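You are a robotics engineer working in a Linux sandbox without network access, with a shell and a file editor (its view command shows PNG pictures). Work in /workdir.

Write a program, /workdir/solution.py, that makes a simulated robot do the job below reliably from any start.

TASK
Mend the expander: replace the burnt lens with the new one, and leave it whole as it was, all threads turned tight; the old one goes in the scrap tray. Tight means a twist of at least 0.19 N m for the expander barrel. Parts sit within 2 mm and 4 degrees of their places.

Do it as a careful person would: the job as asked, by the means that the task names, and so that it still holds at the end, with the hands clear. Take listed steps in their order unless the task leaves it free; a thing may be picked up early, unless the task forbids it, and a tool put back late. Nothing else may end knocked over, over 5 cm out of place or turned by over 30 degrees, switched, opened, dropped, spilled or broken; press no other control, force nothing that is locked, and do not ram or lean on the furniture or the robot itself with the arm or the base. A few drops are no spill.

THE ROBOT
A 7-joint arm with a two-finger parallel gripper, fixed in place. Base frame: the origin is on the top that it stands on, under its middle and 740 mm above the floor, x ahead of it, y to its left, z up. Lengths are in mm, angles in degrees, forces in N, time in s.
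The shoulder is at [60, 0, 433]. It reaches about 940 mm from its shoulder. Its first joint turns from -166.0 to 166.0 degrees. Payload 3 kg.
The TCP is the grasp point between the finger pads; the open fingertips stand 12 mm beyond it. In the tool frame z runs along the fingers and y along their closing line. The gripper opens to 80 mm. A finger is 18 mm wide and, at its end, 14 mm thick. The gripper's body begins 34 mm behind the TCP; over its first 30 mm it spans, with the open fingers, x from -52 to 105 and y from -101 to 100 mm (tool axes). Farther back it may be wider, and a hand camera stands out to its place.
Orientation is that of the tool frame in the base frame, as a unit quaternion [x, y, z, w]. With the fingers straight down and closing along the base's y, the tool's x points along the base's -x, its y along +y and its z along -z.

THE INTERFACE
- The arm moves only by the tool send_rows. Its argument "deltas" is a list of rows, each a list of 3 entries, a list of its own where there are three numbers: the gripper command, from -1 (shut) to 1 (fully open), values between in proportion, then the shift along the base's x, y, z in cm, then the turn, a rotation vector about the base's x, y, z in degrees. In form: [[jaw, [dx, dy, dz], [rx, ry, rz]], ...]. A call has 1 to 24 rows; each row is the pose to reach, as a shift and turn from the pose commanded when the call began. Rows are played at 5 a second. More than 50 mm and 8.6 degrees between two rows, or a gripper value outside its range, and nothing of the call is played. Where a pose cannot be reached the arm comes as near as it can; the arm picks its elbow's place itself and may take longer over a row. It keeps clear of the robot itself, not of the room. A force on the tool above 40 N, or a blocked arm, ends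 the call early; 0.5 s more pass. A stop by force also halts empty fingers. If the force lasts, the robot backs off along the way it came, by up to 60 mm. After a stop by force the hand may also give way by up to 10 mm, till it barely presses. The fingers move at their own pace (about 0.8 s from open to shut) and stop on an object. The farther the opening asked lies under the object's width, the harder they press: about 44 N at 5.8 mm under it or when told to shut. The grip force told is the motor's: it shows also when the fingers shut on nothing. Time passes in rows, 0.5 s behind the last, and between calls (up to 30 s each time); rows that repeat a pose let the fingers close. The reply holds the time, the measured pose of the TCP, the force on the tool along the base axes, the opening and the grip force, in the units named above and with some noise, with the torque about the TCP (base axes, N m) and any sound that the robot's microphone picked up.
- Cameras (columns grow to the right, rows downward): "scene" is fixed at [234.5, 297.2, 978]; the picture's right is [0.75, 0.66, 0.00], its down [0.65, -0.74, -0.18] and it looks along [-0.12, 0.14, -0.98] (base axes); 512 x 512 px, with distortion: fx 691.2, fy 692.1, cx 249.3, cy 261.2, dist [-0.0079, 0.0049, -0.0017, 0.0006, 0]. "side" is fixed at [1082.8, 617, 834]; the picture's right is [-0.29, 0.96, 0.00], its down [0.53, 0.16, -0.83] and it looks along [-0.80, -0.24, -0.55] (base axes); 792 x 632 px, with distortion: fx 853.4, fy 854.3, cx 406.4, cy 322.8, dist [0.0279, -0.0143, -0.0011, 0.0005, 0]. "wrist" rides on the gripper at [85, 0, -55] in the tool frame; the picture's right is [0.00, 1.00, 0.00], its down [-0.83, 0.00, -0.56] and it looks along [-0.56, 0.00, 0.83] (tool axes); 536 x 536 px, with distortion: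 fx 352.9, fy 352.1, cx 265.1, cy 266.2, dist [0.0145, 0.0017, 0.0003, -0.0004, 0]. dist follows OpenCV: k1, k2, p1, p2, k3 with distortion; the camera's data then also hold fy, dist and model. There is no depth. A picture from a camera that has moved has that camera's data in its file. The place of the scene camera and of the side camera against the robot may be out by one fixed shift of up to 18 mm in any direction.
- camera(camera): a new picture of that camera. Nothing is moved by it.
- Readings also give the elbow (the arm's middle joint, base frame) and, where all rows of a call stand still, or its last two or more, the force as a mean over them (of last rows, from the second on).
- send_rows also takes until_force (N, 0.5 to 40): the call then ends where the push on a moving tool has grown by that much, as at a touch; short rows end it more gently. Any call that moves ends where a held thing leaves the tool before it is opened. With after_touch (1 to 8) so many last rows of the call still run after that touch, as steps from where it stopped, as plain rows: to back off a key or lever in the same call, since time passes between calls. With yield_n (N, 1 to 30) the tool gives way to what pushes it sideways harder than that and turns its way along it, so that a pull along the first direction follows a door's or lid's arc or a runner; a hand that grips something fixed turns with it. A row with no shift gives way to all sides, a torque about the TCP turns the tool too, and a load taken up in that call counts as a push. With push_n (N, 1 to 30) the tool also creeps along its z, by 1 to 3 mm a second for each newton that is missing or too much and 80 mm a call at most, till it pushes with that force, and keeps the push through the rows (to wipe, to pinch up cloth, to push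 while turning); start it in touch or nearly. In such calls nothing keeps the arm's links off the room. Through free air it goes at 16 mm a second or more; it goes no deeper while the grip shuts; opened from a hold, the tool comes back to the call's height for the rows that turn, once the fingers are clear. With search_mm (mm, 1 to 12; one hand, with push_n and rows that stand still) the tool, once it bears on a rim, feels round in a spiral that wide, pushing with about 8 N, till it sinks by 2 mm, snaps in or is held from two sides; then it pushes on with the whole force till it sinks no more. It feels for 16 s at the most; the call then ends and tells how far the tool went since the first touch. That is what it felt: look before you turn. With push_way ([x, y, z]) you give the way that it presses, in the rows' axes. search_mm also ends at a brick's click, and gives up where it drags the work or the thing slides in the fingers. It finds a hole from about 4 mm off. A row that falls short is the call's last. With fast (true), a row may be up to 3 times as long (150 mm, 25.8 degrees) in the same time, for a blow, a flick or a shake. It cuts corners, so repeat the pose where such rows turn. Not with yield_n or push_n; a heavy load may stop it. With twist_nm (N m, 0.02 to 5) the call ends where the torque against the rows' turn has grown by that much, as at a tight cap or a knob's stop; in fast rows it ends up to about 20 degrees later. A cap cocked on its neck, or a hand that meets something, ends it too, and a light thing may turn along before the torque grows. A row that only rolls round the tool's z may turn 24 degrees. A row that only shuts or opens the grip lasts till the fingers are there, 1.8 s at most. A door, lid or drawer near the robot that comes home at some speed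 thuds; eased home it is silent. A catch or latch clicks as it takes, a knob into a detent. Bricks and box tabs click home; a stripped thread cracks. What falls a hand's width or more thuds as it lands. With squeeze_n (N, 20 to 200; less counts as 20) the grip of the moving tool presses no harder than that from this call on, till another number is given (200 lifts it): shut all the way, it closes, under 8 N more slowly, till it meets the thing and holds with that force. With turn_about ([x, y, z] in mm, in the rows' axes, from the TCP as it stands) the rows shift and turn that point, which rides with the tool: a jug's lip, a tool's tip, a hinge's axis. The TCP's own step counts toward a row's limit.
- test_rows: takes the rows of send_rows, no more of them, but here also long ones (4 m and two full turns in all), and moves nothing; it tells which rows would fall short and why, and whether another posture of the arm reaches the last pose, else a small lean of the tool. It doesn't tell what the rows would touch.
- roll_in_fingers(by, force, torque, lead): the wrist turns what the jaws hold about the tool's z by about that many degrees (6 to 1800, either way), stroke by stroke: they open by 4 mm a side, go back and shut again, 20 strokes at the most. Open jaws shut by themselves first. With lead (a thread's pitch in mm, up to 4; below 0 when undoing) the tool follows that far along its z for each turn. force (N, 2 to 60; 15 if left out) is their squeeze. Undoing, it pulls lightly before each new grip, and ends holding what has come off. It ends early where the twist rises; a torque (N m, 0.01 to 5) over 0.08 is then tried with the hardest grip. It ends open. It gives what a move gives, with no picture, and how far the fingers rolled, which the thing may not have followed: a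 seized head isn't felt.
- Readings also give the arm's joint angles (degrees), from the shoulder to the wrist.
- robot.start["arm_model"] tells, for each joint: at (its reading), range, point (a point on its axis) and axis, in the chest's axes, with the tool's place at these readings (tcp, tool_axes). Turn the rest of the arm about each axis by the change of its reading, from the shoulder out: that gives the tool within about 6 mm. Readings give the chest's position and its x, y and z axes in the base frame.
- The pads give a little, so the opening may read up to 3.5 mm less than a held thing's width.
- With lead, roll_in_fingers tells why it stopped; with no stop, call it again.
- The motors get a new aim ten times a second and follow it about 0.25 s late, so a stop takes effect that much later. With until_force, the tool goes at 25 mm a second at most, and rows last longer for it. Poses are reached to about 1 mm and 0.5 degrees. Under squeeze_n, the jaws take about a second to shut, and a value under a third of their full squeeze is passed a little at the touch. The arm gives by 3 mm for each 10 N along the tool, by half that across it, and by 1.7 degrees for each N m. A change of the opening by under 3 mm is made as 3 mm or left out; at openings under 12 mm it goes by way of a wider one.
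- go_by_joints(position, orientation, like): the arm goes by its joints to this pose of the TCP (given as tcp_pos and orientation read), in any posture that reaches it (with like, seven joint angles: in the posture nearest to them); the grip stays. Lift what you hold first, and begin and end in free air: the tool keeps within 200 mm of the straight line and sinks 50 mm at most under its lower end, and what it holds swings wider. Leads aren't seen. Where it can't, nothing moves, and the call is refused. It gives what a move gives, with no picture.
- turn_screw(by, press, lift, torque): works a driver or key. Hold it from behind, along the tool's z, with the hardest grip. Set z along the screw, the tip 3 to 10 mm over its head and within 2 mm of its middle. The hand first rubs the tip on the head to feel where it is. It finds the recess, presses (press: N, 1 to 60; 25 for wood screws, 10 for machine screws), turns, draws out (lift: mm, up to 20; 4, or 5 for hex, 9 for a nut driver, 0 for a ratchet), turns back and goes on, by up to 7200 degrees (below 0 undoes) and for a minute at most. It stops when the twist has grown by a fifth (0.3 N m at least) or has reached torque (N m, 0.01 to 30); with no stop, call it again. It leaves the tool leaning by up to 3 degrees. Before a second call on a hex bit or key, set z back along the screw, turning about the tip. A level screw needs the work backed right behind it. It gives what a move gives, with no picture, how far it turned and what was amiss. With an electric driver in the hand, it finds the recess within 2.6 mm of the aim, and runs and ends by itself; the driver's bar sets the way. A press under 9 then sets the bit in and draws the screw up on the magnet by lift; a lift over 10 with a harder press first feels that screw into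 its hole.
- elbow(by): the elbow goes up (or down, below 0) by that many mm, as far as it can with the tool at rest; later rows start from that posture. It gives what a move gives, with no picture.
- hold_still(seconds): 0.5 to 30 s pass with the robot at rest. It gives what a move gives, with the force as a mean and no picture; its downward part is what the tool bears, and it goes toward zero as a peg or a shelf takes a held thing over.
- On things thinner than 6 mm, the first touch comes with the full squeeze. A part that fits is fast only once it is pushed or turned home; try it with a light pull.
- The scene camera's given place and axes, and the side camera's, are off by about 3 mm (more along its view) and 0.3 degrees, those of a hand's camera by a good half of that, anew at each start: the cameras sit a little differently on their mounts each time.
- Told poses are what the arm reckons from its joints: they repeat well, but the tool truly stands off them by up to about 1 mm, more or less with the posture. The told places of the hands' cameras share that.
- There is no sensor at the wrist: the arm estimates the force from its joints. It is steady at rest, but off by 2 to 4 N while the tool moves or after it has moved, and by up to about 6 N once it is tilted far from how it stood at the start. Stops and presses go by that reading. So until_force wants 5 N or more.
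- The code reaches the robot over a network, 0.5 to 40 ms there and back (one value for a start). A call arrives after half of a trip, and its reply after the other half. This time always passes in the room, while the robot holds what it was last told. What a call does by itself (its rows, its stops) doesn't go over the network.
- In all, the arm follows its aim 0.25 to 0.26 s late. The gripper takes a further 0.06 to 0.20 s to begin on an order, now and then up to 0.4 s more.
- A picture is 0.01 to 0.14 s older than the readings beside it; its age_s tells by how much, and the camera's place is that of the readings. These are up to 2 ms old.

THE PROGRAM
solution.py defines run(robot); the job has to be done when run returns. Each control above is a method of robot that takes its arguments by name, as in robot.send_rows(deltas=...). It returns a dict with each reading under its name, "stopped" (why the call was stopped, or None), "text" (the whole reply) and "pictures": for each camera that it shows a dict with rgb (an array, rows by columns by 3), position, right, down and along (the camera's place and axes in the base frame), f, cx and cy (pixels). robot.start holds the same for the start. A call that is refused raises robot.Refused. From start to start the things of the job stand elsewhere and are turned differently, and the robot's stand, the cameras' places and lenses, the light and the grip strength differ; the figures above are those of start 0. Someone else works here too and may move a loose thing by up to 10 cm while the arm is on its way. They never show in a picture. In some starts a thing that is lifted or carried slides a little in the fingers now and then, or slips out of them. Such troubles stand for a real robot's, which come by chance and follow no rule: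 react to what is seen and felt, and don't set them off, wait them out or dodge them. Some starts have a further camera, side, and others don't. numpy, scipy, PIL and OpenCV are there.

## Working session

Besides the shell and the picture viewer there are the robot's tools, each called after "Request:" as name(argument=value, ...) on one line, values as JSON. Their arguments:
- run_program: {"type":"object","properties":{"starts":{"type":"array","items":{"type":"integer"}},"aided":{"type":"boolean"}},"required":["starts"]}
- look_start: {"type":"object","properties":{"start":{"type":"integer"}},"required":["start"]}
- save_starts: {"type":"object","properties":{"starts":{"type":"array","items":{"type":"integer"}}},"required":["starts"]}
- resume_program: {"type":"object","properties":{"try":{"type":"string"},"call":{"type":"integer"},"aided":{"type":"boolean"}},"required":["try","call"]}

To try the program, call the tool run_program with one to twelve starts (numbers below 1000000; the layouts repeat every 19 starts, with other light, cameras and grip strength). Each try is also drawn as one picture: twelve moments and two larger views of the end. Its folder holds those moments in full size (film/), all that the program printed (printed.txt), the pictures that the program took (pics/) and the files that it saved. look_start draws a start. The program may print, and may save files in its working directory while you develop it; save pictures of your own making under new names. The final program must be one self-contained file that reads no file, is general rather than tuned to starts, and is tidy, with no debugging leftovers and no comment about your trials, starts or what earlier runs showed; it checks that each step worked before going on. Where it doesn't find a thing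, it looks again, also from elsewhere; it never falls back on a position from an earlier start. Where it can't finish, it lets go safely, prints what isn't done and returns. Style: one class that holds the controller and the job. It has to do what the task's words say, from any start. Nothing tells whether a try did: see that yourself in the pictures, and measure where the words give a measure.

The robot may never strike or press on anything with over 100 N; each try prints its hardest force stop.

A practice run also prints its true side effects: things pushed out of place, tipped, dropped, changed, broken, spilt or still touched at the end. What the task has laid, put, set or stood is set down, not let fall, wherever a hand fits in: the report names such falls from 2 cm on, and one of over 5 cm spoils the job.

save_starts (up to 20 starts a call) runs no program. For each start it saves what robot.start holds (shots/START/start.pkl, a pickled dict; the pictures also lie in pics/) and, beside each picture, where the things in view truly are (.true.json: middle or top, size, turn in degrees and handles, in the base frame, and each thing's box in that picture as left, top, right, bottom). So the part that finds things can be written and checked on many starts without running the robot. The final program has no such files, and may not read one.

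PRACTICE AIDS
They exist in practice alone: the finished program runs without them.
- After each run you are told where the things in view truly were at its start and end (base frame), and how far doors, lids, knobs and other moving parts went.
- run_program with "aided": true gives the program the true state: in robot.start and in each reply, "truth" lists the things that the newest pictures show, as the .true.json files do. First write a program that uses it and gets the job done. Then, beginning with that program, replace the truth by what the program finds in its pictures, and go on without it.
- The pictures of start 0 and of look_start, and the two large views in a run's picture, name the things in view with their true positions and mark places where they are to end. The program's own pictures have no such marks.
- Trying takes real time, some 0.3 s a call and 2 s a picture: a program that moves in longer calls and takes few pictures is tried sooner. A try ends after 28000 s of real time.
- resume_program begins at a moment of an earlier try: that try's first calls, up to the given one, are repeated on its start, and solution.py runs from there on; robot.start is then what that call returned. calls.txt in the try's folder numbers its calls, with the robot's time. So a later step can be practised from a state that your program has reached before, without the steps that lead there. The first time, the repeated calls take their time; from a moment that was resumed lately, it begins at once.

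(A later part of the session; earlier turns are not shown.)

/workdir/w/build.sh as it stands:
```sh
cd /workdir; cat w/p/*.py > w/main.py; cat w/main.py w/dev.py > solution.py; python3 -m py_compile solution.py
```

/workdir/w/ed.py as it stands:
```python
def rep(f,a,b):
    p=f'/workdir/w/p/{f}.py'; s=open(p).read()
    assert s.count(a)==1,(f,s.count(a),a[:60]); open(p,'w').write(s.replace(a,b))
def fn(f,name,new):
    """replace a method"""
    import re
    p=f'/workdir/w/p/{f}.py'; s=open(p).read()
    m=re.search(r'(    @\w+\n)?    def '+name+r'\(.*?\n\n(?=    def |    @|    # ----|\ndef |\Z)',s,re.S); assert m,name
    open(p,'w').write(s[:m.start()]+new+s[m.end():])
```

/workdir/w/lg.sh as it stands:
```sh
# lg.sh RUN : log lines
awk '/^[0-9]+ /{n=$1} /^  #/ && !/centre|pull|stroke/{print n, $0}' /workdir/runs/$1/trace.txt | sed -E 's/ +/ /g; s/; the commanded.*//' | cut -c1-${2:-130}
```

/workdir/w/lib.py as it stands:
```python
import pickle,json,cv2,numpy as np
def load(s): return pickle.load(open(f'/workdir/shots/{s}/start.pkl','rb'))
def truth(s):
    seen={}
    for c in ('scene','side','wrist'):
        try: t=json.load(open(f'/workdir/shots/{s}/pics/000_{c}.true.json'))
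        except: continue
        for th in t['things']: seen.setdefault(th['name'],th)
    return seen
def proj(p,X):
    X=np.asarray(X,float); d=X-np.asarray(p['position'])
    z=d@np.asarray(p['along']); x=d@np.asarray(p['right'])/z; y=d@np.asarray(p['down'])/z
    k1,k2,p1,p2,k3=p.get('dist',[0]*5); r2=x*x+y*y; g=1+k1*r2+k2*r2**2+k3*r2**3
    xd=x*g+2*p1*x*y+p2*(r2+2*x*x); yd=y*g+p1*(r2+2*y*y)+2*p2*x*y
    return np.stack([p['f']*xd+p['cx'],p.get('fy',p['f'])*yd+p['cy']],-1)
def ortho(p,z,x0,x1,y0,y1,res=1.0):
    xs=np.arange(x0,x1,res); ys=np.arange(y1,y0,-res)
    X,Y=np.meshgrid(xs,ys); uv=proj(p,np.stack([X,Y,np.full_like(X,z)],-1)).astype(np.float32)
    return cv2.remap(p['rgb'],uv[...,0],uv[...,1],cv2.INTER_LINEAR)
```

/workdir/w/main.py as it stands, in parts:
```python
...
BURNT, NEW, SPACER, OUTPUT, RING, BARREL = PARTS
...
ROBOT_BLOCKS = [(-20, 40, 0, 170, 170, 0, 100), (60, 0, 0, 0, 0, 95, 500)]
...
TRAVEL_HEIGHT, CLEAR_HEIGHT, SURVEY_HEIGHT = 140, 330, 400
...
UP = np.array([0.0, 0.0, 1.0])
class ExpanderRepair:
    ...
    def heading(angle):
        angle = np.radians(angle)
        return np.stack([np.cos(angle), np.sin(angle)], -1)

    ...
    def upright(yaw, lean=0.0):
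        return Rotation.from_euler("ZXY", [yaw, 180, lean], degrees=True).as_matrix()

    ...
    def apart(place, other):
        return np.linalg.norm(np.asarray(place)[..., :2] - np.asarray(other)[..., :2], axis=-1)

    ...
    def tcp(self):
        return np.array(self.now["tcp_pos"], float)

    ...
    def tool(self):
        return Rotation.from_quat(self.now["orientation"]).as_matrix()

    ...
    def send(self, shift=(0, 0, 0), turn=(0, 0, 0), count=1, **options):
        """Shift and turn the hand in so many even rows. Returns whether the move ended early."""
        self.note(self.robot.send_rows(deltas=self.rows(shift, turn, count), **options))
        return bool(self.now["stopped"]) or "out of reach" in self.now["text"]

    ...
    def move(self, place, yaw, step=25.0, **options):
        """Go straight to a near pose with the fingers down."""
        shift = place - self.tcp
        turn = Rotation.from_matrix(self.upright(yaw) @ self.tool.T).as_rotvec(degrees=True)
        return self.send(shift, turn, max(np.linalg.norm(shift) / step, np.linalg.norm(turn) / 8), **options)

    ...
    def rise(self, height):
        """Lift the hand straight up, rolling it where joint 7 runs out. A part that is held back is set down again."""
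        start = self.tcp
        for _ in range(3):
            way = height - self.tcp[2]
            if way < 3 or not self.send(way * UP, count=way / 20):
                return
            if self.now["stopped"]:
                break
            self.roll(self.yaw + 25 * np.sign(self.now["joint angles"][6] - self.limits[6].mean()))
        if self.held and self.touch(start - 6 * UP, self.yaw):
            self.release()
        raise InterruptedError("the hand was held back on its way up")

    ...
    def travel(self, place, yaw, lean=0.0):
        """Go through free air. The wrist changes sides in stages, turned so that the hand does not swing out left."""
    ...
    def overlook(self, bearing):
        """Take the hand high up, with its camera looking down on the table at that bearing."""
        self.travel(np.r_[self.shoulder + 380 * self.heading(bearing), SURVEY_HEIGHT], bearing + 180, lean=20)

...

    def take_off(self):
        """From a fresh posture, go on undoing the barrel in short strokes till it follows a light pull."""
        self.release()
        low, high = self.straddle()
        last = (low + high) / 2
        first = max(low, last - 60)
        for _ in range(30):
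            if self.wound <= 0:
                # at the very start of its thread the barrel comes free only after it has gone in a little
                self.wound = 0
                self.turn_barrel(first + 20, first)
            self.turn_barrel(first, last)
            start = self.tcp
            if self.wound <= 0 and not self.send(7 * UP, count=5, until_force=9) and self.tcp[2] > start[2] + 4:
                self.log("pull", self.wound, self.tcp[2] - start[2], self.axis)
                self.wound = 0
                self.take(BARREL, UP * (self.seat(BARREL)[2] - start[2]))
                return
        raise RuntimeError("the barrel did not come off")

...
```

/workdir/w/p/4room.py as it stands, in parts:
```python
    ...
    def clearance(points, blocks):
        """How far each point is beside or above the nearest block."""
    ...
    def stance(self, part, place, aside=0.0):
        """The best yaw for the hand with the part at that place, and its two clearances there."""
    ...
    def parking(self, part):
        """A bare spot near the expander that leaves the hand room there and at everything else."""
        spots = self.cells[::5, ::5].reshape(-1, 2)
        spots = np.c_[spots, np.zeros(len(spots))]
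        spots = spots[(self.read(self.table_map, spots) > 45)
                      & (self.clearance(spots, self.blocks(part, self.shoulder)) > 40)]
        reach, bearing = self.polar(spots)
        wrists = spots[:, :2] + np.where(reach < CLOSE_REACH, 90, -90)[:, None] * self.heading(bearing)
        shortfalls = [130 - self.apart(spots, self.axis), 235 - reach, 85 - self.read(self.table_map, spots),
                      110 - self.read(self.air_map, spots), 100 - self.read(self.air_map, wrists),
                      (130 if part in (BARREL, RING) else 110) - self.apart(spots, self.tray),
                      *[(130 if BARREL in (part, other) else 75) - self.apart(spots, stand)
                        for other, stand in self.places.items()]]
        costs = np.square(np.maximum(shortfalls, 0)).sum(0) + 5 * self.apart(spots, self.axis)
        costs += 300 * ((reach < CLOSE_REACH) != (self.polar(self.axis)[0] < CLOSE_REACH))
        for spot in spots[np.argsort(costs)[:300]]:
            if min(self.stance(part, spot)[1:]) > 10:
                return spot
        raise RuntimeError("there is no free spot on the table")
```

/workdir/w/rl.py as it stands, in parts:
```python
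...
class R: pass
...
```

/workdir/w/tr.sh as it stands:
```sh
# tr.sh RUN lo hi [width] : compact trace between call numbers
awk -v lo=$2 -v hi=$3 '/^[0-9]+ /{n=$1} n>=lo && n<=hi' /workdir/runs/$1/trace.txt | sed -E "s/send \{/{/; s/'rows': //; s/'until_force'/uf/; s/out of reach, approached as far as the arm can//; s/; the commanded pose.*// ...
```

Request:
run_program(starts=[158,159,160,161,162,163,164,165,166,167,168,169])

```text
start 158: the program ran to its end; ended at 583 s after 356 calls; force stops 0; side effects: none; picture: runs/062_start158/film.png
truly, at the start (base frame, mm): new lens middle [4.0, -293.0, 9.0], turned 114.0 degrees; output lens middle [97.0, -280.0, 83.0], turned -90.0 degrees; pressure ring middle [97.0, -280.0, 95.0], turned -90.0 degrees; expander barrel middle [97.0, -280.0, 69.0], turned -90.0 degrees; exp scrap top [118.0, -437.0, 4.0], turned 117.0 degrees; scrap tray middle [118.0, -437.0, 13.0], turned 117.0 degrees; expander leaflet middle [384.0, -355.0, 133.0], turned -93.0 degrees; slotted post middle [207.0, -635.0, 55.0], turned -92.0 degrees; guard roof middle [62.0, -670.0, 16.0], turned -90.0 degrees
truly, at the end (base frame, mm): new lens middle [97.0, -280.0, 46.0], turned 114.0 degrees; output lens middle [97.0, -280.0, 83.0], turned -157.0 degrees; pressure ring middle [98.0, -279.0, 95.0], turned -101.0 degrees; expander barrel middle [97.0, -280.0, 69.0], turned -75.0 degrees; burnt lens middle [116.0, -439.0, 13.0], turned -114.0 degrees; exp scrap top [118.0, -437.0, 4.0], turned 117.0 degrees; scrap tray middle [118.0, -437.0, 13.0], turned 117.0 degrees; expander leaflet middle [384.0, -355.0, 133.0], turned -93.0 degrees; slotted post middle [207.0, -635.0, 55.0], turned -92.0 degrees
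The expander is mended.

start 159: the program ran to its end; ended at 586 s after 356 calls; force stops 0; side effects: none; picture: runs/062_start159/film.png
truly, at the start (base frame, mm): new lens middle [347.0, -17.0, 9.0], turned 150.0 degrees; output lens middle [280.0, 97.0, 83.0], turned 0.0 degrees; pressure ring middle [280.0, 97.0, 95.0], turned 0.0 degrees; expander barrel middle [280.0, 97.0, 69.0], turned 0.0 degrees; exp scrap top [419.0, 124.0, 4.0], turned 118.0 degrees; expander leaflet middle [304.0, 388.0, 133.0], turned 1.0 degrees; scrap tray middle [419.0, 124.0, 13.0], turned 118.0 degrees
truly, at the end (base frame, mm): new lens middle [280.0, 97.0, 46.0], turned 150.0 degrees; output lens middle [281.0, 97.0, 83.0], turned 54.0 degrees; pressure ring middle [281.0, 97.0, 95.0], turned 0.0 degrees; expander barrel middle [280.0, 97.0, 69.0], turned -45.0 degrees; burnt lens middle [419.0, 124.0, 13.0], turned -43.0 degrees; exp scrap top [419.0, 124.0, 4.0], turned 118.0 degrees; scrap tray middle [419.0, 124.0, 13.0], turned 118.0 degrees; expander leaflet middle [304.0, 388.0, 133.0], turned 1.0 degrees; slotted post middle [635.0, 207.0, 55.0], turned -2.0 degrees
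The expander is mended.

start 160: the program ran to its end; ended at 357 s after 220 calls; force stops 0; side effects: none; picture: runs/062_start160/film.png
truly, at the start (base frame, mm): new lens middle [270.0, 280.0, 9.0], turned 39.0 degrees; output lens middle [94.0, 302.0, 83.0], turned 45.0 degrees; pressure ring middle [94.0, 302.0, 95.0], turned 45.0 degrees; expander barrel middle [94.0, 302.0, 69.0], turned 45.0 degrees; exp scrap top [240.0, 414.0, 4.0], turned 160.0 degrees; scrap tray middle [240.0, 414.0, 13.0], turned 160.0 degrees; guard roof middle [394.0, 553.0, 16.0], turned 45.0 degrees
truly, at the end (base frame, mm): new lens middle [94.0, 302.0, 46.0], turned 76.0 degrees; spacer tube middle [170.0, 233.0, 15.0], turned -2.0 degrees; output lens middle [391.0, 350.0, 9.0], turned -150.0 degrees; pressure ring middle [331.0, 320.0, 8.0], turned -9.0 degrees; expander barrel middle [221.0, 180.0, 39.0], turned 19.0 degrees; burnt lens middle [240.0, 415.0, 13.0], turned -18.0 degrees; exp scrap top [240.0, 415.0, 4.0], turned 160.0 degrees; scrap tray middle [240.0, 415.0, 13.0], turned 160.0 degrees; expander leaflet middle [-78.0, 431.0, 133.0], turned 55.0 degrees; slotted post middle [267.0, 631.0, 55.0], turned 43.0 degrees; guard roof middle [394.0, 553.0, 16.0], turned 45.0 degrees; beam dump middle [331.0, 694.0, 18.0], turned 45.0 degrees
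Stopped: the hand has no room for the spacer.
Not done: the expander is not whole; the barrel has not been tightened.

start 161: the program ran to its end; ended at 610 s after 370 calls; force stops 0; side effects: none; picture: runs/062_start161/film.png
truly, at the start (base frame, mm): new lens middle [261.0, 327.0, 9.0], turned 105.0 degrees; output lens middle [94.0, 302.0, 83.0], turned 45.0 degrees; pressure ring middle [94.0, 302.0, 95.0], turned 45.0 degrees; expander barrel middle [94.0, 302.0, 69.0], turned 45.0 degrees; exp scrap top [178.0, 454.0, 4.0], turned 27.0 degrees; guard roof middle [394.0, 553.0, 16.0], turned 45.0 degrees; knurled nut middle [569.0, 586.0, 15.0], turned 45.0 degrees; scrap tray middle [178.0, 454.0, 13.0], turned 27.0 degrees; knurled nut middle [599.0, 616.0, 15.0], turned 45.0 degrees; slotted post middle [267.0, 631.0, 55.0], turned 43.0 degrees
truly, at the end (base frame, mm): new lens middle [94.0, 302.0, 46.0], turned 147.0 degrees; output lens middle [94.0, 302.0, 83.0], turned 121.0 degrees; pressure ring middle [94.0, 302.0, 95.0], turned 3.0 degrees; expander barrel middle [94.0, 302.0, 69.0], turned 25.0 degrees; burnt lens middle [177.0, 456.0, 13.0], turned 30.0 degrees; exp scrap top [179.0, 454.0, 4.0], turned 27.0 degrees; expander leaflet middle [-140.0, 460.0, 133.0], turned 42.0 degrees; scrap tray middle [179.0, 454.0, 13.0], turned 27.0 degrees
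  ! 65 send 119   at its end (1 is at the shoulder); short by 5.0 mm and 0.0 degrees)']
The expander is mended.

start 162: the program ran to its end; ended at 611 s after 368 calls; force stops 0; side effects: none; picture: runs/062_start162/film.png
truly, at the start (base frame, mm): new lens middle [378.0, -21.0, 9.0], turned 133.0 degrees; output lens middle [280.0, 47.0, 83.0], turned 0.0 degrees; pressure ring middle [280.0, 47.0, 95.0], turned 0.0 degrees; expander barrel middle [280.0, 47.0, 69.0], turned 0.0 degrees; exp scrap top [496.0, 13.0, 4.0], turned -84.0 degrees; expander leaflet middle [258.0, 286.0, 133.0], turned -13.0 degrees; slotted post middle [635.0, 157.0, 55.0], turned -2.0 degrees
truly, at the end (base frame, mm): new lens middle [279.0, 47.0, 46.0], turned 158.0 degrees; output lens middle [279.0, 47.0, 83.0], turned -139.0 degrees; pressure ring middle [279.0, 47.0, 95.0], turned -36.0 degrees; expander barrel middle [280.0, 47.0, 69.0], turned -9.0 degrees; burnt lens middle [496.0, 14.0, 13.0], turned 110.0 degrees; exp scrap top [496.0, 13.0, 4.0], turned -84.0 degrees; scrap tray middle [496.0, 13.0, 13.0], turned -84.0 degrees; slotted post middle [635.0, 157.0, 55.0], turned -2.0 degrees; expander leaflet middle [258.0, 286.0, 133.0], turned -13.0 degrees
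The expander is mended.

start 163: the program ran to its end; ended at 593 s after 359 calls; force stops 0; side effects: none; picture: runs/062_start163/film.png
truly, at the start (base frame, mm): new lens middle [168.0, -356.0, 9.0], turned -170.0 degrees; output lens middle [97.0, -280.0, 83.0], turned -90.0 degrees; pressure ring middle [97.0, -280.0, 95.0], turned -90.0 degrees; expander barrel middle [97.0, -280.0, 69.0], turned -90.0 degrees; exp scrap top [30.0, -448.0, 4.0], turned -21.0 degrees; expander leaflet middle [337.0, -291.0, 133.0], turned -97.0 degrees; slotted post middle [207.0, -635.0, 55.0], turned -92.0 degrees
truly, at the end (base frame, mm): new lens middle [97.0, -280.0, 46.0], turned -153.0 degrees; output lens middle [97.0, -280.0, 83.0], turned 129.0 degrees; pressure ring middle [97.0, -280.0, 95.0], turned -152.0 degrees; expander barrel middle [97.0, -280.0, 69.0], turned -54.0 degrees; burnt lens middle [30.0, -449.0, 13.0], turned -168.0 degrees; exp scrap top [30.0, -448.0, 4.0], turned -21.0 degrees; expander leaflet middle [337.0, -291.0, 133.0], turned -97.0 degrees; scrap tray middle [30.0, -448.0, 13.0], turned -21.0 degrees; slotted post middle [207.0, -635.0, 55.0], turned -92.0 degrees
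The expander is mended.

start 164: the program ran to its end; ended at 578 s after 383 calls; force stops 3, the hardest at 40 N; side effects: none; picture: runs/062_start164/film.png
truly, at the start (base frame, mm): new lens middle [49.0, 348.0, 9.0], turned -9.0 degrees; output lens middle [153.0, 330.0, 83.0], turned 90.0 degrees; pressure ring middle [153.0, 330.0, 95.0], turned 90.0 degrees; expander barrel middle [153.0, 330.0, 69.0], turned 90.0 degrees; exp scrap top [129.0, 543.0, 4.0], turned 88.0 degrees
truly, at the end (base frame, mm): new lens middle [153.0, 330.0, 46.0], turned -8.0 degrees; output lens middle [153.0, 330.0, 83.0], turned 142.0 degrees; pressure ring middle [153.0, 330.0, 95.0], turned 145.0 degrees; expander barrel middle [153.0, 330.0, 69.0], turned 153.0 degrees; burnt lens middle [129.0, 544.0, 13.0], turned 108.0 degrees; exp scrap top [129.0, 543.0, 4.0], turned 88.0 degrees; scrap tray middle [129.0, 543.0, 13.0], turned 88.0 degrees; expander leaflet middle [-131.0, 447.0, 133.0], turned 99.0 degrees
  ! 86 send 91 row 3: the force on the tool passed its limit []
  ! 122 send 92 row 3: the force on the tool passed its limit []
  ! 134 send 92 row 3: the force on the tool passed its limit []
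The expander is mended.

start 165: the program ran to its end; ended at 566 s after 346 calls; force stops 0; side effects: none; picture: runs/062_start165/film.png
truly, at the start (base frame, mm): new lens middle [441.0, -29.0, 9.0], turned 178.0 degrees; output lens middle [280.0, 47.0, 83.0], turned 0.0 degrees; pressure ring middle [280.0, 47.0, 95.0], turned 0.0 degrees; expander barrel middle [280.0, 47.0, 69.0], turned 0.0 degrees; exp scrap top [401.0, 124.0, 4.0], turned -67.0 degrees; guard roof middle [670.0, 12.0, 16.0], turned 0.0 degrees; slotted post middle [635.0, 157.0, 55.0], turned -2.0 degrees
truly, at the end (base frame, mm): new lens middle [280.0, 47.0, 46.0], turned -176.0 degrees; output lens middle [280.0, 47.0, 83.0], turned -66.0 degrees; pressure ring middle [280.0, 47.0, 95.0], turned -24.0 degrees; expander barrel middle [280.0, 47.0, 69.0], turned -3.0 degrees; burnt lens middle [404.0, 128.0, 13.0], turned -60.0 degrees; exp scrap top [401.0, 124.0, 4.0], turned -67.0 degrees; scrap tray middle [401.0, 124.0, 13.0], turned -67.0 degrees; expander leaflet middle [409.0, 341.0, 133.0], turned 6.0 degrees; slotted post middle [635.0, 157.0, 55.0], turned -2.0 degrees
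The expander is mended.

start 166: the program ran to its end; ended at 603 s after 361 calls; force stops 0; side effects: none; picture: runs/062_start166/film.png
truly, at the start (base frame, mm): new lens middle [38.0, -449.0, 9.0], turned 152.0 degrees; output lens middle [97.0, -280.0, 83.0], turned -90.0 degrees; pressure ring middle [97.0, -280.0, 95.0], turned -90.0 degrees; expander barrel middle [97.0, -280.0, 69.0], turned -90.0 degrees; exp scrap top [206.0, -402.0, 4.0], turned -53.0 degrees; expander leaflet middle [403.0, -389.0, 133.0], turned -88.0 degrees; scrap tray middle [206.0, -402.0, 13.0], turned -53.0 degrees; slotted post middle [207.0, -635.0, 55.0], turned -92.0 degrees
truly, at the end (base frame, mm): new lens middle [97.0, -280.0, 46.0], turned 170.0 degrees; output lens middle [97.0, -280.0, 83.0], turned 145.0 degrees; pressure ring middle [98.0, -280.0, 95.0], turned -128.0 degrees; expander barrel middle [97.0, -280.0, 69.0], turned -99.0 degrees; burnt lens middle [205.0, -403.0, 13.0], turned 138.0 degrees; exp scrap top [206.0, -402.0, 4.0], turned -53.0 degrees; scrap tray middle [206.0, -402.0, 13.0], turned -53.0 degrees; expander leaflet middle [403.0, -389.0, 133.0], turned -88.0 degrees; slotted post middle [207.0, -635.0, 55.0], turned -92.0 degrees
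The expander is mended.

start 167: the program ran to its end; ended at 2373 s after 1914 calls; force stops 2, the hardest at 40 N; side effects: none; picture: runs/062_start167/film.png
truly, at the start (base frame, mm): new lens middle [385.0, 212.0, 9.0], turned -87.0 degrees; output lens middle [200.0, 196.0, 83.0], turned 45.0 degrees; pressure ring middle [200.0, 196.0, 95.0], turned 45.0 degrees; expander barrel middle [200.0, 196.0, 69.0], turned 45.0 degrees; exp scrap top [305.0, 325.0, 4.0], turned -137.0 degrees; slotted post middle [373.0, 525.0, 55.0], turned 43.0 degrees; scrap tray middle [305.0, 325.0, 13.0], turned -137.0 degrees; beam dump middle [437.0, 588.0, 18.0], turned 45.0 degrees; guard roof middle [501.0, 447.0, 16.0], turned 45.0 degrees; expander leaflet middle [61.0, 472.0, 133.0], turned 44.0 degrees
truly, at the end (base frame, mm): new lens middle [200.0, 196.0, 46.0], turned -24.0 degrees; spacer tube middle [201.0, 197.0, 65.0], turned 155.0 degrees; output lens middle [201.0, 197.0, 83.0], turned -172.0 degrees; pressure ring middle [201.0, 197.0, 100.0], turned 98.0 degrees; expander barrel middle [312.0, 130.0, 39.0], turned -8.0 degrees; exp scrap top [305.0, 325.0, 4.0], turned -137.0 degrees; scrap tray middle [305.0, 325.0, 13.0], turned -137.0 degrees; guard roof middle [501.0, 447.0, 16.0], turned 45.0 degrees; slotted post middle [373.0, 525.0, 55.0], turned 43.0 degrees; expander leaflet middle [61.0, 472.0, 133.0], turned 44.0 degrees
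  ! 283 send 82 row 4: the held thing left the tool; the comm []
Taking stock: the pressure ring has slipped out of the fingers.
Taking stock: the pressure ring does not sit in its place.
Taking stock: the parts in the expander lay askew.
Taking stock: the barrel did not go home.
Taking stock: the barrel did not go home.
  ! 1183 send 91 row 7: the force on the tool passed its limit []
Taking stock: the barrel did not go home.
  ! 1655 send 90 row 2: the force on the tool passed its limit []
Stopped: the barrel did not go home.
Not done: the expander is not whole; the barrel has not been tightened.

start 168: the program ran to its end; ended at 593 s after 358 calls; force stops 0; side effects: none; picture: runs/062_start168/film.png
truly, at the start (base frame, mm): new lens middle [27.0, -398.0, 9.0], turned -161.0 degrees; output lens middle [97.0, -280.0, 83.0], turned -90.0 degrees; pressure ring middle [97.0, -280.0, 95.0], turned -90.0 degrees; expander barrel middle [97.0, -280.0, 69.0], turned -90.0 degrees; exp scrap top [187.0, -436.0, 4.0], turned -84.0 degrees; expander leaflet middle [381.0, -274.0, 133.0], turned -84.0 degrees; scrap tray middle [187.0, -436.0, 13.0], turned -84.0 degrees
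truly, at the end (base frame, mm): new lens middle [97.0, -280.0, 46.0], turned -94.0 degrees; output lens middle [97.0, -280.0, 83.0], turned -159.0 degrees; pressure ring middle [97.0, -280.0, 95.0], turned 134.0 degrees; expander barrel middle [97.0, -280.0, 69.0], turned -53.0 degrees; burnt lens middle [186.0, -437.0, 13.0], turned -139.0 degrees; exp scrap top [187.0, -436.0, 4.0], turned -84.0 degrees; scrap tray middle [187.0, -436.0, 13.0], turned -84.0 degrees; expander leaflet middle [381.0, -274.0, 133.0], turned -84.0 degrees; slotted post middle [207.0, -635.0, 55.0], turned -92.0 degrees
The expander is mended.

start 169: the program ran to its end; ended at 594 s after 357 calls; force stops 0; side effects: none; picture: runs/062_start169/film.png
truly, at the start (base frame, mm): new lens middle [186.0, -254.0, 9.0], turned 31.0 degrees; output lens middle [97.0, -280.0, 83.0], turned -90.0 degrees; pressure ring middle [97.0, -280.0, 95.0], turned -90.0 degrees; expander barrel middle [97.0, -280.0, 69.0], turned -90.0 degrees; exp scrap top [101.0, -466.0, 4.0], turned -60.0 degrees; expander leaflet middle [355.0, -159.0, 133.0], turned -83.0 degrees; scrap tray middle [101.0, -466.0, 13.0], turned -60.0 degrees; slotted post middle [207.0, -635.0, 55.0], turned -92.0 degrees
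truly, at the end (base frame, mm): new lens middle [97.0, -280.0, 46.0], turned 34.0 degrees; output lens middle [98.0, -280.0, 83.0], turned 143.0 degrees; pressure ring middle [97.0, -279.0, 95.0], turned 176.0 degrees; expander barrel middle [97.0, -280.0, 69.0], turned -93.0 degrees; burnt lens middle [100.0, -469.0, 13.0], turned -143.0 degrees; exp scrap top [101.0, -466.0, 4.0], turned -60.0 degrees; scrap tray middle [101.0, -466.0, 13.0], turned -60.0 degrees; slotted post middle [207.0, -635.0, 55.0], turned -92.0 degrees
The expander is mended.
```

```bash
cd /workdir; sh w/tr.sh 062_start160 208 220 140 | grep -v "File\|~~\|^    " | tail -14; grep -n "lowered spacer" -B4 runs/062_start160/trace.txt | cut -c1-200 | sed -E 's/ T\[[^]]*\]//' | tail -3; echo; sh w/lg.sh 062_start167 | awk '$1>280 && $1<345' | cut -c1-110; echo; sh w/tr.sh 062_start164 78 93 150
```

```text
211 go_b {} R656 t342.9 p[201.6,311.7,140.4] yaw 38.6 tilt 0.2 F[0.3,-1.8,-0.5] w53.1 0.1 q[62,12,1,164,-3,4,-150]  
212 test_rows {(8,0.35,[0.1,0.5,-117.4])} every row is in reach
213 camera []
214 {uf: 10,(4,0.35,[-1.8,-0.6,-81.4])} R665 t348.4 p[200.5,311.5,59.0] yaw 38.6 tilt 0.1 F[0.4,-0.7,0.9] w53.1 0.1 q[66,31,-1,157,-5,-9,-14
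215 camera []
  # inspect spacer [199.76 311.13   0.  ] [0. 0. 0.] 0.0
216 {(5,0.35,[0.0,0.0,81.0])} R675 t352.4 p[200.2,311.6,139.3] yaw 38.6 tilt 0.0 F[1.0,-0.5,0.2] w53.1 0.0 q[61,12,2,164,-7,3,-147]  
217 go_b {} R676 t353.3 p[199.5,311.2,140.1] yaw 41.4 tilt 0.1 F[0.1,-0.1,0.2] w53.1 0.1 q[63,12,1,164,-3,3,-152]  
218 test_rows {(8,0.35,[0.3,-0.1,-117.1])} every row is in reach
219 camera []
  # Traceback (most recent call last):
RuntimeError: the hand has no room for the spacer

220 {(2,0.35,[0.0,0.0,29.9])} R684 t356.6 p[199.8,310.9,169.9] yaw 41.4 tilt 0.0 F[0.4,-0.1,-0.2] w53.1 0.2 q[61,4,4,165,-1,9,-154]  
168-155 send {'until_force': 8, 'rows': (23, -1.0, [-0.4, 0.1, -111.2], [-0.0, 0.1, -0.0])} R457 t246.5 p[200.1, 310.5, 37.3] yaw 38.5 tilt 0.3 F[0.3, -0.1, -0.5] w41.4 36.0 q[67,
169-156 send {'until_force': 6, 'rows': (12, -1.0, [-0.1, -0.3, -14.2], [0.2, 0.2, -0.0])} R461 t249.2 p[199.9, 309.7, 26.5] yaw 38.5 tilt 0.5 F[0.3, -0.5, -0.4] w41.4 35.9 q[66, 3
170:  # lowered spacer [199.9  310.11   0.  ] -0.1

283 # MISHAP the pressure ring has slipped out of the fingers
286 # identified pressure ring [207.78 346.23 0. ]
297 # seated output lens [0.49 0.39] 0.97
297 # stock ['new lens', 'spacer', 'output lens'] {'barrel': array([281.59, 98.32, 0. ]), 'burnt lens': array(
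305 # inspect pressure ring [208.21 346.48 0. ] [ 1.35 -0.28 0. ] 0.64
316 # hold pressure ring 0.25 [ -0.06 -0. -19. ]
319 # hold pressure ring 0.25 [ -0.06 -0. -19. ]
319 # lowered pressure ring [200.1 195.61 87. ] 4.9
320 # pressed 4.8
321 # searched 2.4
324 # seated pressure ring [-1.06 5.01] 0.88
324 # MISHAP the pressure ring does not sit in its place
335 # seated pressure ring [-0.68 3.86] 0.96
335 # seated pressure ring [-1.13 4.68] 0.96
335 # seated pressure ring [-1.41 4.04] 1.0
335 # seated pressure ring [-0.81 3.5 ] 1.0
335 # stock ['new lens', 'spacer', 'output lens', 'pressure ring'] {'barrel': array([281.69, 98.79, 0. ]), 'bu

78 {(1,np.float64(0.62),[-0.4,-0.5,-0.1])} R194 t119.7 p[153.5,330.6,91.5] yaw -100.7 tilt 0.2 F[0.7,-1.7,1.3] w65.0 0.1 q[74,24,2,160,14,-4,-16]  
79 {'squeeze_n': 40,(2,-1.0,[0.0,0.0,0.0])} R196 t121.3 p[153.4,330.6,91.5] yaw -100.7 tilt 0.2 F[0.7,-1.8,1.6] w53.5 28.0 q[74,24,2,160,14,-4,-16]  
80 {(1,-1.0,[-0.0,-0.0,-1.5])} R198 t122.1 p[153.4,330.7,91.5] yaw -100.7 tilt 0.0 F[0.4,-2.6,4.5] w53.5 28.6 q[74,24,2,160,14,-4,-16]  
81 {(2,-1.0,[0.0,0.0,0.0],[0.0,0.0,-20.0])} R200 t123.0 p[153.2,330.6,91.5] yaw -120.8 tilt 0.3 F[2.0,0.7,0.6] w53.5 28.2 q[75,24,4,159,23,-4,-3]  
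82 {(2,np.float64(0.64),[0.0,0.0,0.0])} R204 t125.4 p[153.2,330.6,91.4] yaw -120.8 tilt 0.2 F[0.8,-1.5,-0.2] w65.5 0.1 q[75,24,4,159,23,-4,-3]  
83 {(1,np.float64(0.64),[0.0,0.0,0.0])} R206 t126.1 p[153.2,330.6,90.2] yaw -120.8 tilt 0.1 F[0.8,-1.5,0.0] w65.5 0.0 q[75,24,4,159,23,-4,-3]  
84 {(1,np.float64(0.64),[-0.1,-0.4,1.2])} R208 t126.8 p[153.1,329.4,91.1] yaw -120.8 tilt 0.1 F[0.9,-1.3,0.0] w65.5 0.1 q[75,24,4,159,23,-4,-3]  
85 {'squeeze_n': 40,(2,-1.0,[0.0,0.0,0.0])} R211 t128.4 p[152.6,329.6,91.0] yaw -120.7 tilt 0.1 F[0.6,-1.3,3.6] w53.5 27.7 q[75,24,4,159,23,-4,-3]  
86 {(3,-1.0,[0.0,0.0,0.0],[0.1,-0.1,59.9])} R213 t129.4 p[152.9,329.8,91.4] yaw -100.4 tilt 0.3 F[1.1,-2.6,-0.3] w53.5 27.5 q[75,24,2,160,13,-4,-15] s
87 {uf: 9,(5,-1.0,[0.0,0.0,7.0])} R215 t130.6 p[152.9,329.9,91.3] yaw -100.5 tilt 0.3 F[-0.4,-4.7,7.7] w53.5 27.6 q[75,24,2,160,13,-4,-15] stopped in 
88 {(2,np.float64(0.64),[0.0,0.0,0.0])} R216 t131.8 p[152.8,329.8,91.5] yaw -100.5 tilt 0.3 F[0.8,-1.4,-1.0] w65.5 0.2 q[75,24,2,160,13,-4,-15]  
89 {(1,np.float64(0.64),[0.0,0.0,0.0])} R217 t132.5 p[152.8,329.8,91.5] yaw -100.5 tilt 0.3 F[0.6,-1.4,-1.0] w65.5 0.1 q[75,24,2,160,13,-4,-15]  
90 {(1,np.float64(0.64),[0.3,0.4,0.0])} R219 t133.2 p[152.8,329.8,91.5] yaw -101.0 tilt 0.3 F[0.9,-1.2,-0.4] w65.5 0.0 q[75,24,2,160,13,-4,-15]  
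91 {'squeeze_n': 40,(2,-1.0,[0.0,0.0,0.0])} R221 t134.5 p[152.8,329.8,91.5] yaw -101.0 tilt 0.3 F[1.0,-1.3,-0.3] w53.5 28.2 q[75,24,2,160,13,-4,-15]  
92 {(1,-1.0,[-0.0,-0.0,-1.5])} R222 t135.2 p[152.8,329.9,91.5] yaw -101.0 tilt 0.3 F[0.7,-2.0,2.6] w53.5 27.8 q[75,24,2,160,13,-4,-15]  
93 {(1,-1.0,[0.0,0.0,0.0],[0.0,-0.1,-19.7])} R224 t136.0 p[152.7,329.9,91.6] yaw -120.3 tilt 0.3 F[-0.3,-2.5,5.8] w53.5 27.9 q[76,24,3,159,22,-3,-2]  
```

```bash
cd /workdir; awk '/^[0-9]+ /{n=$1} n>=56 && n<=142' runs/062_start164/trace.txt | python3 -c "
import sys,re
for l in sys.stdin:
    m=re.match(r'(\d+) send (\{.*?\}) R.* p(\[.*?\]) yaw (\S+) tilt \S+ F(\[.*?\]) T(\[.*?\]) w(\S+) \S+ q\[.*?\] (.*)',l)
    if m and ', -1.0,' in m[2] and 'squeeze' not in m[2]: print(m[1],m[2].split('-1.0, ')[1][:-2].replace(' ',''),m[3].replace(' ',''),m[4],m[5].replace(' ',''),m[6].replace(' ',''),m[8][11:45])
    elif '#' in l: print(l.strip())
"; cd runs; for r in 062_*; do grep -c "'until_force': 9" $r/trace.txt; done | tr '\n' ' '; echo;  for r in 04[6-9]_* 060_*; do grep -c "'until_force': 9" $r/trace.txt; done | sort | uniq -c | tr '\n' ';'
```

```text
60 [0.0,0.0,0.0],[-0.4,1.3,169.5] [152.8,330.0,90.9] 25.1 [-0.2,-2.3,-0.1] [0.61,0.29,0.02] 
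69 [0.0,0.0,0.0],[-0.2,-0.1,59.7] [153.1,329.9,90.8] -60.5 [2.3,-0.9,0.5] [0.02,0.14,0.01] 
74 [0.0,0.0,0.0],[0.2,-0.0,59.8] [153.3,330.8,91.8] -60.5 [-1.3,0.4,-1.1] [0.05,0.45,0.08] 
75 [0.0,0.0,7.0],[0.0,0.0,0.0] [153.1,330.7,91.7] -60.6 [0.4,-1.1,-0.1] [0.21,0.32,-0.01] row 1: the force on the tool chang
80 [-0.0,-0.0,-1.5],[0.0,0.0,0.0] [153.4,330.7,91.5] -100.7 [0.4,-2.6,4.5] [0.13,0.13,0.1] 
81 [0.0,0.0,0.0],[0.0,0.0,-20.0] [153.2,330.6,91.5] -120.8 [2.0,0.7,0.6] [0.13,0.72,0.12] 
86 [0.0,0.0,0.0],[0.1,-0.1,59.9] [152.9,329.8,91.4] -100.4 [1.1,-2.6,-0.3] [0.27,0.21,-0.11] row 3: the force on the tool passe
87 [0.0,0.0,7.0],[0.0,0.0,0.0] [152.9,329.9,91.3] -100.5 [-0.4,-4.7,7.7] [0.34,0.1,-0.03] row 3: the force on the tool chang
92 [-0.0,-0.0,-1.5],[0.0,0.0,0.0] [152.8,329.9,91.5] -101.0 [0.7,-2.0,2.6] [0.18,0.2,-0.13] 
93 [0.0,0.0,0.0],[0.0,-0.1,-19.7] [152.7,329.9,91.6] -120.3 [-0.3,-2.5,5.8] [-0.23,0.14,-0.04] 
98 [0.0,0.0,0.0],[-0.2,-0.4,60.1] [153.7,329.4,91.1] -62.3 [0.4,-3.3,0.1] [-0.17,0.35,-0.8] 
99 [0.0,0.0,7.0],[0.0,0.0,0.0] [153.5,330.1,91.3] -61.5 [0.7,-2.9,-0.7] [-0.18,0.04,-0.01] row 4: the force on the tool chang
104 [-0.0,-0.0,-1.5],[0.0,0.0,0.0] [152.5,329.5,91.9] -100.3 [-0.5,-1.8,6.0] [-0.21,0.1,-0.03] 
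105 [0.0,0.0,0.0],[-0.1,0.1,-20.4] [152.6,329.4,91.8] -120.7 [-0.1,-1.2,6.9] [-0.3,0.08,0.02] 
110 [0.0,0.0,0.0],[-0.2,0.0,59.9] [153.3,330.2,92.3] -61.5 [-0.6,-3.7,1.4] [0.01,0.19,-0.37] 
111 [0.0,0.0,7.0],[0.0,0.0,0.0] [153.2,330.2,92.2] -61.1 [1.8,-2.7,2.4] [0.09,0.2,0.04] row 4: the force on the tool chang
114 -0.5],[0.1,-0.1,0.1] [153.3,330.0,92.0] -100.3 [1.4,-0.7,-0.2] [0.06,0.2,0.02] 
116 [-0.0,-0.0,-1.5],[0.0,0.0,0.0] [153.3,330.0,91.9] -100.3 [0.9,-2.4,6.1] [0.02,0.21,0.02] 
117 [0.0,0.0,0.0],[-0.0,-0.1,-20.4] [153.1,330.1,91.9] -120.9 [2.9,-2.9,6.4] [0.19,-0.02,0.02] 
122 [0.0,0.0,0.0],[-0.0,-0.0,59.7] [153.2,331.0,91.6] -99.7 [-1.5,-0.3,-0.5] [0.14,0.15,-0.17] row 3: the force on the tool passe
123 [0.0,0.0,7.0],[0.0,0.0,0.0] [153.2,331.0,91.7] -99.7 [0.6,-1.3,-0.1] [0.04,0.16,0.03] row 4: the force on the tool chang
128 [-0.0,-0.0,-1.5],[0.0,0.0,0.0] [153.3,330.2,91.4] -100.7 [-0.3,-1.8,3.9] [0.05,0.03,0.05] 
129 [0.0,0.0,0.0],[0.1,-0.0,-20.0] [153.3,330.4,91.3] -120.9 [-0.2,-0.8,4.8] [-0.11,0.17,-0.17] 
134 [0.0,0.0,0.0],[-0.0,-0.0,59.7] [153.1,332.0,91.7] -91.6 [-3.8,-0.5,-0.3] [-0.08,-0.07,-0.1] row 3: the force on the tool passe
135 [0.0,0.0,7.0],[0.0,0.0,0.0] [153.1,332.0,91.7] -91.6 [-0.2,-2.0,1.3] [0.04,-0.14,-0.03] row 3: the force on the tool chang
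140 [-0.0,-0.0,-1.5],[0.0,0.0,0.0] [153.1,329.6,91.5] -101.0 [-1.1,-2.6,6.1] [-0.15,-0.01,-0.06] 
141 [0.0,0.0,0.0],[-0.1,0.1,-19.7] [152.8,329.7,91.5] -120.4 [-1.3,-1.5,5.4] [-0.1,0.1,-0.03] 
1 1 1 1 1 1 7 1 1 5 1 1 
     59 1;      1 2;
```

```bash
cd /workdir; cat > solution.py <<'E'
def run(robot):
    def go(tag, dz, rz, n, jaw=-1, **o):
        r = robot.send_rows(deltas=[[jaw, [0, 0, dz / 10 * (k + 1) / n], [0, 0, rz * (k + 1) / n]] for k in range(n)], **o)
        print(tag, r["tcp_pos"], r["contact_force"], r["wrist_torque"], (r["stopped"] or "")[:45])
        return r
    print(robot.start["text"][-300:].replace("\n", " | "))
    for k in range(3):
        r = go("pull", 7, 0, 5, until_force=9)
        if not r["stopped"]: return
    for k in range(4):
        go("turn", 0.5, 15, 3)
        r = go("pull", 7, 0, 5, until_force=9)
        if not r["stopped"]: return
E
```

```text
(no output)
```

Request:
resume_program(try="062_start164", call=75)

```text
start 164: the program ran to its end; ended at 118 s after 1 calls; force stops 0; side effects: exp barrel is still touched; picture: runs/063_start164/film.png
truly, at the start (base frame, mm): new lens middle [49.0, 348.0, 9.0], turned -9.0 degrees; output lens middle [153.0, 330.0, 83.0], turned 90.0 degrees; pressure ring middle [153.0, 330.0, 95.0], turned 90.0 degrees; expander barrel middle [153.0, 330.0, 69.0], turned 90.0 degrees; exp scrap top [129.0, 543.0, 4.0], turned 88.0 degrees
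truly, at the end (base frame, mm): new lens middle [49.0, 348.0, 9.0], turned -9.0 degrees; pressure ring middle [153.0, 330.0, 95.0], turned 90.0 degrees; expander barrel middle [154.0, 330.0, 79.0], turned 130.0 degrees; exp scrap top [129.0, 543.0, 4.0], turned 88.0 degrees; scrap tray middle [129.0, 543.0, 13.0], turned 88.0 degrees; expander leaflet middle [-131.0, 447.0, 133.0], turned 99.0 degrees; slotted post middle [43.0, 685.0, 55.0], turned 88.0 degrees; guard roof middle [188.0, 720.0, 16.0], turned 90.0 degrees
a turn about the tool's z of: [220.0, -220.0] | chest position: [-0.0, 0.1, 432.9] | chest axes: [[1.0, 0.0, 0.0], [0.0, 1.0, -0.0001], [0.0, 0.0001, 1.0]] | stopped in row 1: the force on the tool changed by as much as was asked; the commanded pose now lies on the row's line, as far along as the tool got
pull [153.6, 330.4, 97.9] [0.5, -1.1, -2.4] [0.05, 0.15, -0.04]
```

```bash
cd /workdir/w; cat > e.py <<'E'
import glob,re,numpy as np
n=0
for f in sorted(glob.glob('../runs/04[5-9]_*/trace.txt')+glob.glob('../runs/06[0-2]_*/trace.txt')):
    n+=1; put={}; prev=None; out=[]; mis=False
    for l in open(f):
        m=re.match(r'  # (lowered|inspect) ([a-z ]+) \[(.*?)\](?: \[(.*?)\] (\S+))?',l)
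        if 'MISHAP' in l: put={}; prev=None
        if not m: continue
        p=np.array(m[3].split(),float)
        if m[1]=='lowered': put[m[2]]=p; prev=None
        else:
            if float(m[5])<0.45: out.append((m[2],'low',p[:2].round()))
            if m[2] in put and np.hypot(*(put[m[2]]-p)[:2])>12: out.append((m[2],put[m[2]][:2].round(),p[:2].round()))
    if out: print(f.split('/')[2],out)
print(n)
E
python3 e.py; cat > e.py <<'E'
from rl import *
M=pickle.load(open('maps19.pkl','rb')); m=M[8][0]
r=R(); r.start=load(8); e=ExpanderRepair(r); e.axis,e.tray=m['axis'],m['tray']; e.table_map=m['table_map'].astype(np.float32); e.air_map=m['air_map'].astype(np.float32)
e.stacked=[NEW]; e.places={SPACER:np.array([170.,233,0]),BARREL:np.array([221.,180,0])}
for k in range(2):
    print([(a,np.round(e.stance(SPACER,e.places[SPACER],a),0)) for a in (-8,-5,0,5,8,12)]); e.places.pop(BARREL,0)
E
python3 e.py
```

```text
047_start100 [('new lens', 'low', array([ 65., 332.]))]
048_start112 [('new lens', 'low', array([ 186., -254.]))]
048_start118 [('barrel', 'low', array([ -40., -305.]))]
061_start128 [('pressure ring', 'low', array([ -89., -390.])), ('pressure ring', array([ -88., -388.]), array([ -46., -357.]))]
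061_start129 [('new lens', 'low', array([385., 212.]))]
061_start155 [('pressure ring', 'low', array([543., 246.]))]
062_start160 [('spacer', 'low', array([200., 311.]))]
87
[(-8, array([ 11.,  -8., 120.])), (-5, array([  8.,  -8., 125.])), (0, array([ 89.,  -4., 119.])), (5, array([ 89.,  -1., 115.])), (8, array([ 92.,  -0., 116.])), (12, array([ 92.,   0., 114.]))]
[(-8, array([182.,   0., 130.])), (-5, array([182.,  -2., 128.])), (0, array([ 86.,  -4., 116.])), (5, array([ 89.,  -1., 115.])), (8, array([  2.,   1., 142.])), (12, array([  2.,   2., 139.]))]
```

```bash
cd /workdir/w; python3 - <<'E'
from ed import *
rep('7job','''            start = self.tcp
            if self.wound <= 0 and not self.send(7 * UP, count=5, until_force=9) and self.tcp[2] > start[2] + 4:
''','''            start = self.tcp
            if self.wound <= 0 and any(self.follows(start + 7 * UP) for _ in range(2)):
''')
rep('7job','''    def take_off(self):''','''    def follows(self, place):
        """Whether the hand gets up to that place with a light pull."""
        return not self.send(place - self.tcp, count=5, until_force=9) and self.tcp[2] > place[2] - 3

    def take_off(self):''')
rep('4room','''                      (130 if part in (BARREL, RING) else 110) - self.apart(spots, self.tray),
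''','''                      (130 if part in (BARREL, RING) else 110) - self.apart(spots, self.tray),
                      (0 if part == BARREL else 150) - self.clearance(spots, ROBOT_BLOCKS),
''')
E
sh build.sh; python3 park.py | cut -c1-60 | awk 'NR%2==1'; cat exp.sh; cat scat.py | head -40; grep -n "def " att.py; python3 -c "
from lib import load
print(load(0)['arm_model']['range'])"
```

```text
0 C 147 /t79 128*/t106 130*/t126 117*/t109 least 6 8
2 C 127 /t172 166 /t84 107 /t91 255*/t92 least -2 4
4 C 128 /t118 127*/t148 126*/t169 115*/t119 least 3 -24
6 C 182 /t82 151*/t107 200*/t102 110*/t100 least 6 13
8 C 183 /t65 239*/t92 301*/t63 109*/t135 least 6 16
10 C 144 /t105 181*/t116 112*/t107 240*/t106 least 5 6
12 F 127 /t146 137 /t118 126 /t122 192 /t88 least 6 -4
14 C 127 /t128 126*/t156 118*/t186 178*/t86 least 6 33
16 C 127 /t122 183*/t100 152*/t105 205*/t112 least 6 4
18 C 126 /t176 126*/t110 195 /t66 253*/t84 least 6 20
# usage: sh w/exp.sh START < tail
cd /workdir; cat w/p/*.py > w/main.py; cat w/main.py w/dev.py - > solution.py
python3 - $1 <<'E'
import sys
s=open('/workdir/solution.py').read()
s=s.replace('robot.start["arm_model"]','MODEL').replace("class ExpanderRepair:","import pickle\nS0=pickle.load(open('/workdir/shots/%s/start.pkl','rb')); MODEL=S0['arm_model']\nclass ExpanderRepair:"%sys.argv[1]).replace('+ robot.start["chest position"], self.tool\n','+ robot.start["chest position"], Rotation.from_quat(S0["orientation"]).as_matrix()\n')
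open('/workdir/solution.py','w').write(s)
E

NM = {'spacer': 'spacer tube', 'output lens': 'output lens', 'pressure ring': 'pressure ring', 'burnt lens': 'burnt lens', 'barrel': 'expander barrel', 'new lens': 'new lens'}
def _run(robot):
    e = ExpanderRepair(robot); rng = np.random.default_rng(int(robot.start['pictures']['wrist']['rgb'].sum() % 100000))
    e.move(np.r_[e.tcp[:2], CLEAR_HEIGHT], e.yaw); e.survey(); e.unscrew(); e.take_off()
    def throw():
        load = e.held; goal = e.parking(load); e.rise(CARRY_HEIGHT - e.hang[2]); e.held = None
        way = np.r_[(goal - e.tcp)[:2], 0]; n = 8; k = rng.integers(1, 5)
        rows = e.rows(way * 0.9, np.r_[rng.uniform(0, 10) * e.heading(rng.uniform(0, 360)), 0], n)
        for r in rows[k:]: r[0] = 0.9
        e.jaw = 0.9; e.now = robot.send_rows(deltas=rows); e.now = robot.hold_still(seconds=2)
        return load
    if rng.random() < 0.25: load = throw()
    else: e.park(); e.pick(PILE); load = throw()
    for views in e.sweep(): break
    print('  # swept', robot.n, file=robot.f)
    pickle.dump({k: v for k, v in e.__dict__.items() if k not in ('robot', 'now', 'cells')}, open('state%d.pkl' % robot.n, 'wb'))
    for part in load:
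        t = robot.truth[NM[part]]; print(part, t['centre'], t['tilt'], end='; ')
        if t['centre'][2] < 0 or e.polar(t['centre'])[0] < 200: continue
        try: e.look_round(np.r_[t['centre'][:2], 30]); print('  # examined', part, robot.n, file=robot.f)
        except Exception as err: print(err, end=' ')
    print()
5:def patch(self, view, colour, place):
12:def attitude(self, views, part, place):
17:    def turn(pose): return Rotation.from_rotvec(np.r_[pose[3:], 0], degrees=True)
18:    def misses(pose, sign):
[[-164.0, 164.0], [-99.0, 99.0], [-164.0, 164.0], [6.0, 174.0], [-164.0, 164.0], [-33.0, 179.0], [-209.0, 119.0]]
```

```bash
cd /workdir; cat > w/t.py <<'E'

def _run(robot):
    e = ExpanderRepair(robot); e.move(np.r_[e.tcp[:2], CLEAR_HEIGHT], e.yaw); b = 8
    e.overlook(b)
    def rock(p, yaw, lean):
        t = e.now['time_s']; turn = Rotation.from_matrix(e.upright(yaw, lean) @ e.tool.T).as_rotvec(degrees=True)
        bad = e.send(p - e.tcp, turn, np.linalg.norm(turn) / 6)
        err = np.degrees(Rotation.from_matrix(e.upright(yaw, lean) @ e.tool.T).magnitude())
        return '%s%.0fs e%.0f/%.0f q%s' % ('BAD ' if bad else '', e.now['time_s'] - t, err, np.linalg.norm(p - e.tcp), ','.join('%d' % e.now['joint angles'][k] for k in (0, 2, 4, 5, 6)))
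    for reach in (370, 470):
        p = np.r_[e.shoulder + reach * e.heading(b), 135]
        for off in range(0, 360, 45):
            try: e.travel(p, b + off)
            except Exception as err: print(reach, off, 'no'); continue
            print(reach, off, ' | '.join(rock(p, b + off, lean) for lean in (-38, 42, -38, 0)))
E
cat w/main.py w/dev.py w/t.py | sed "s/if any('first touch'.*/pass/" > solution.py
```

```text
(no output)
```

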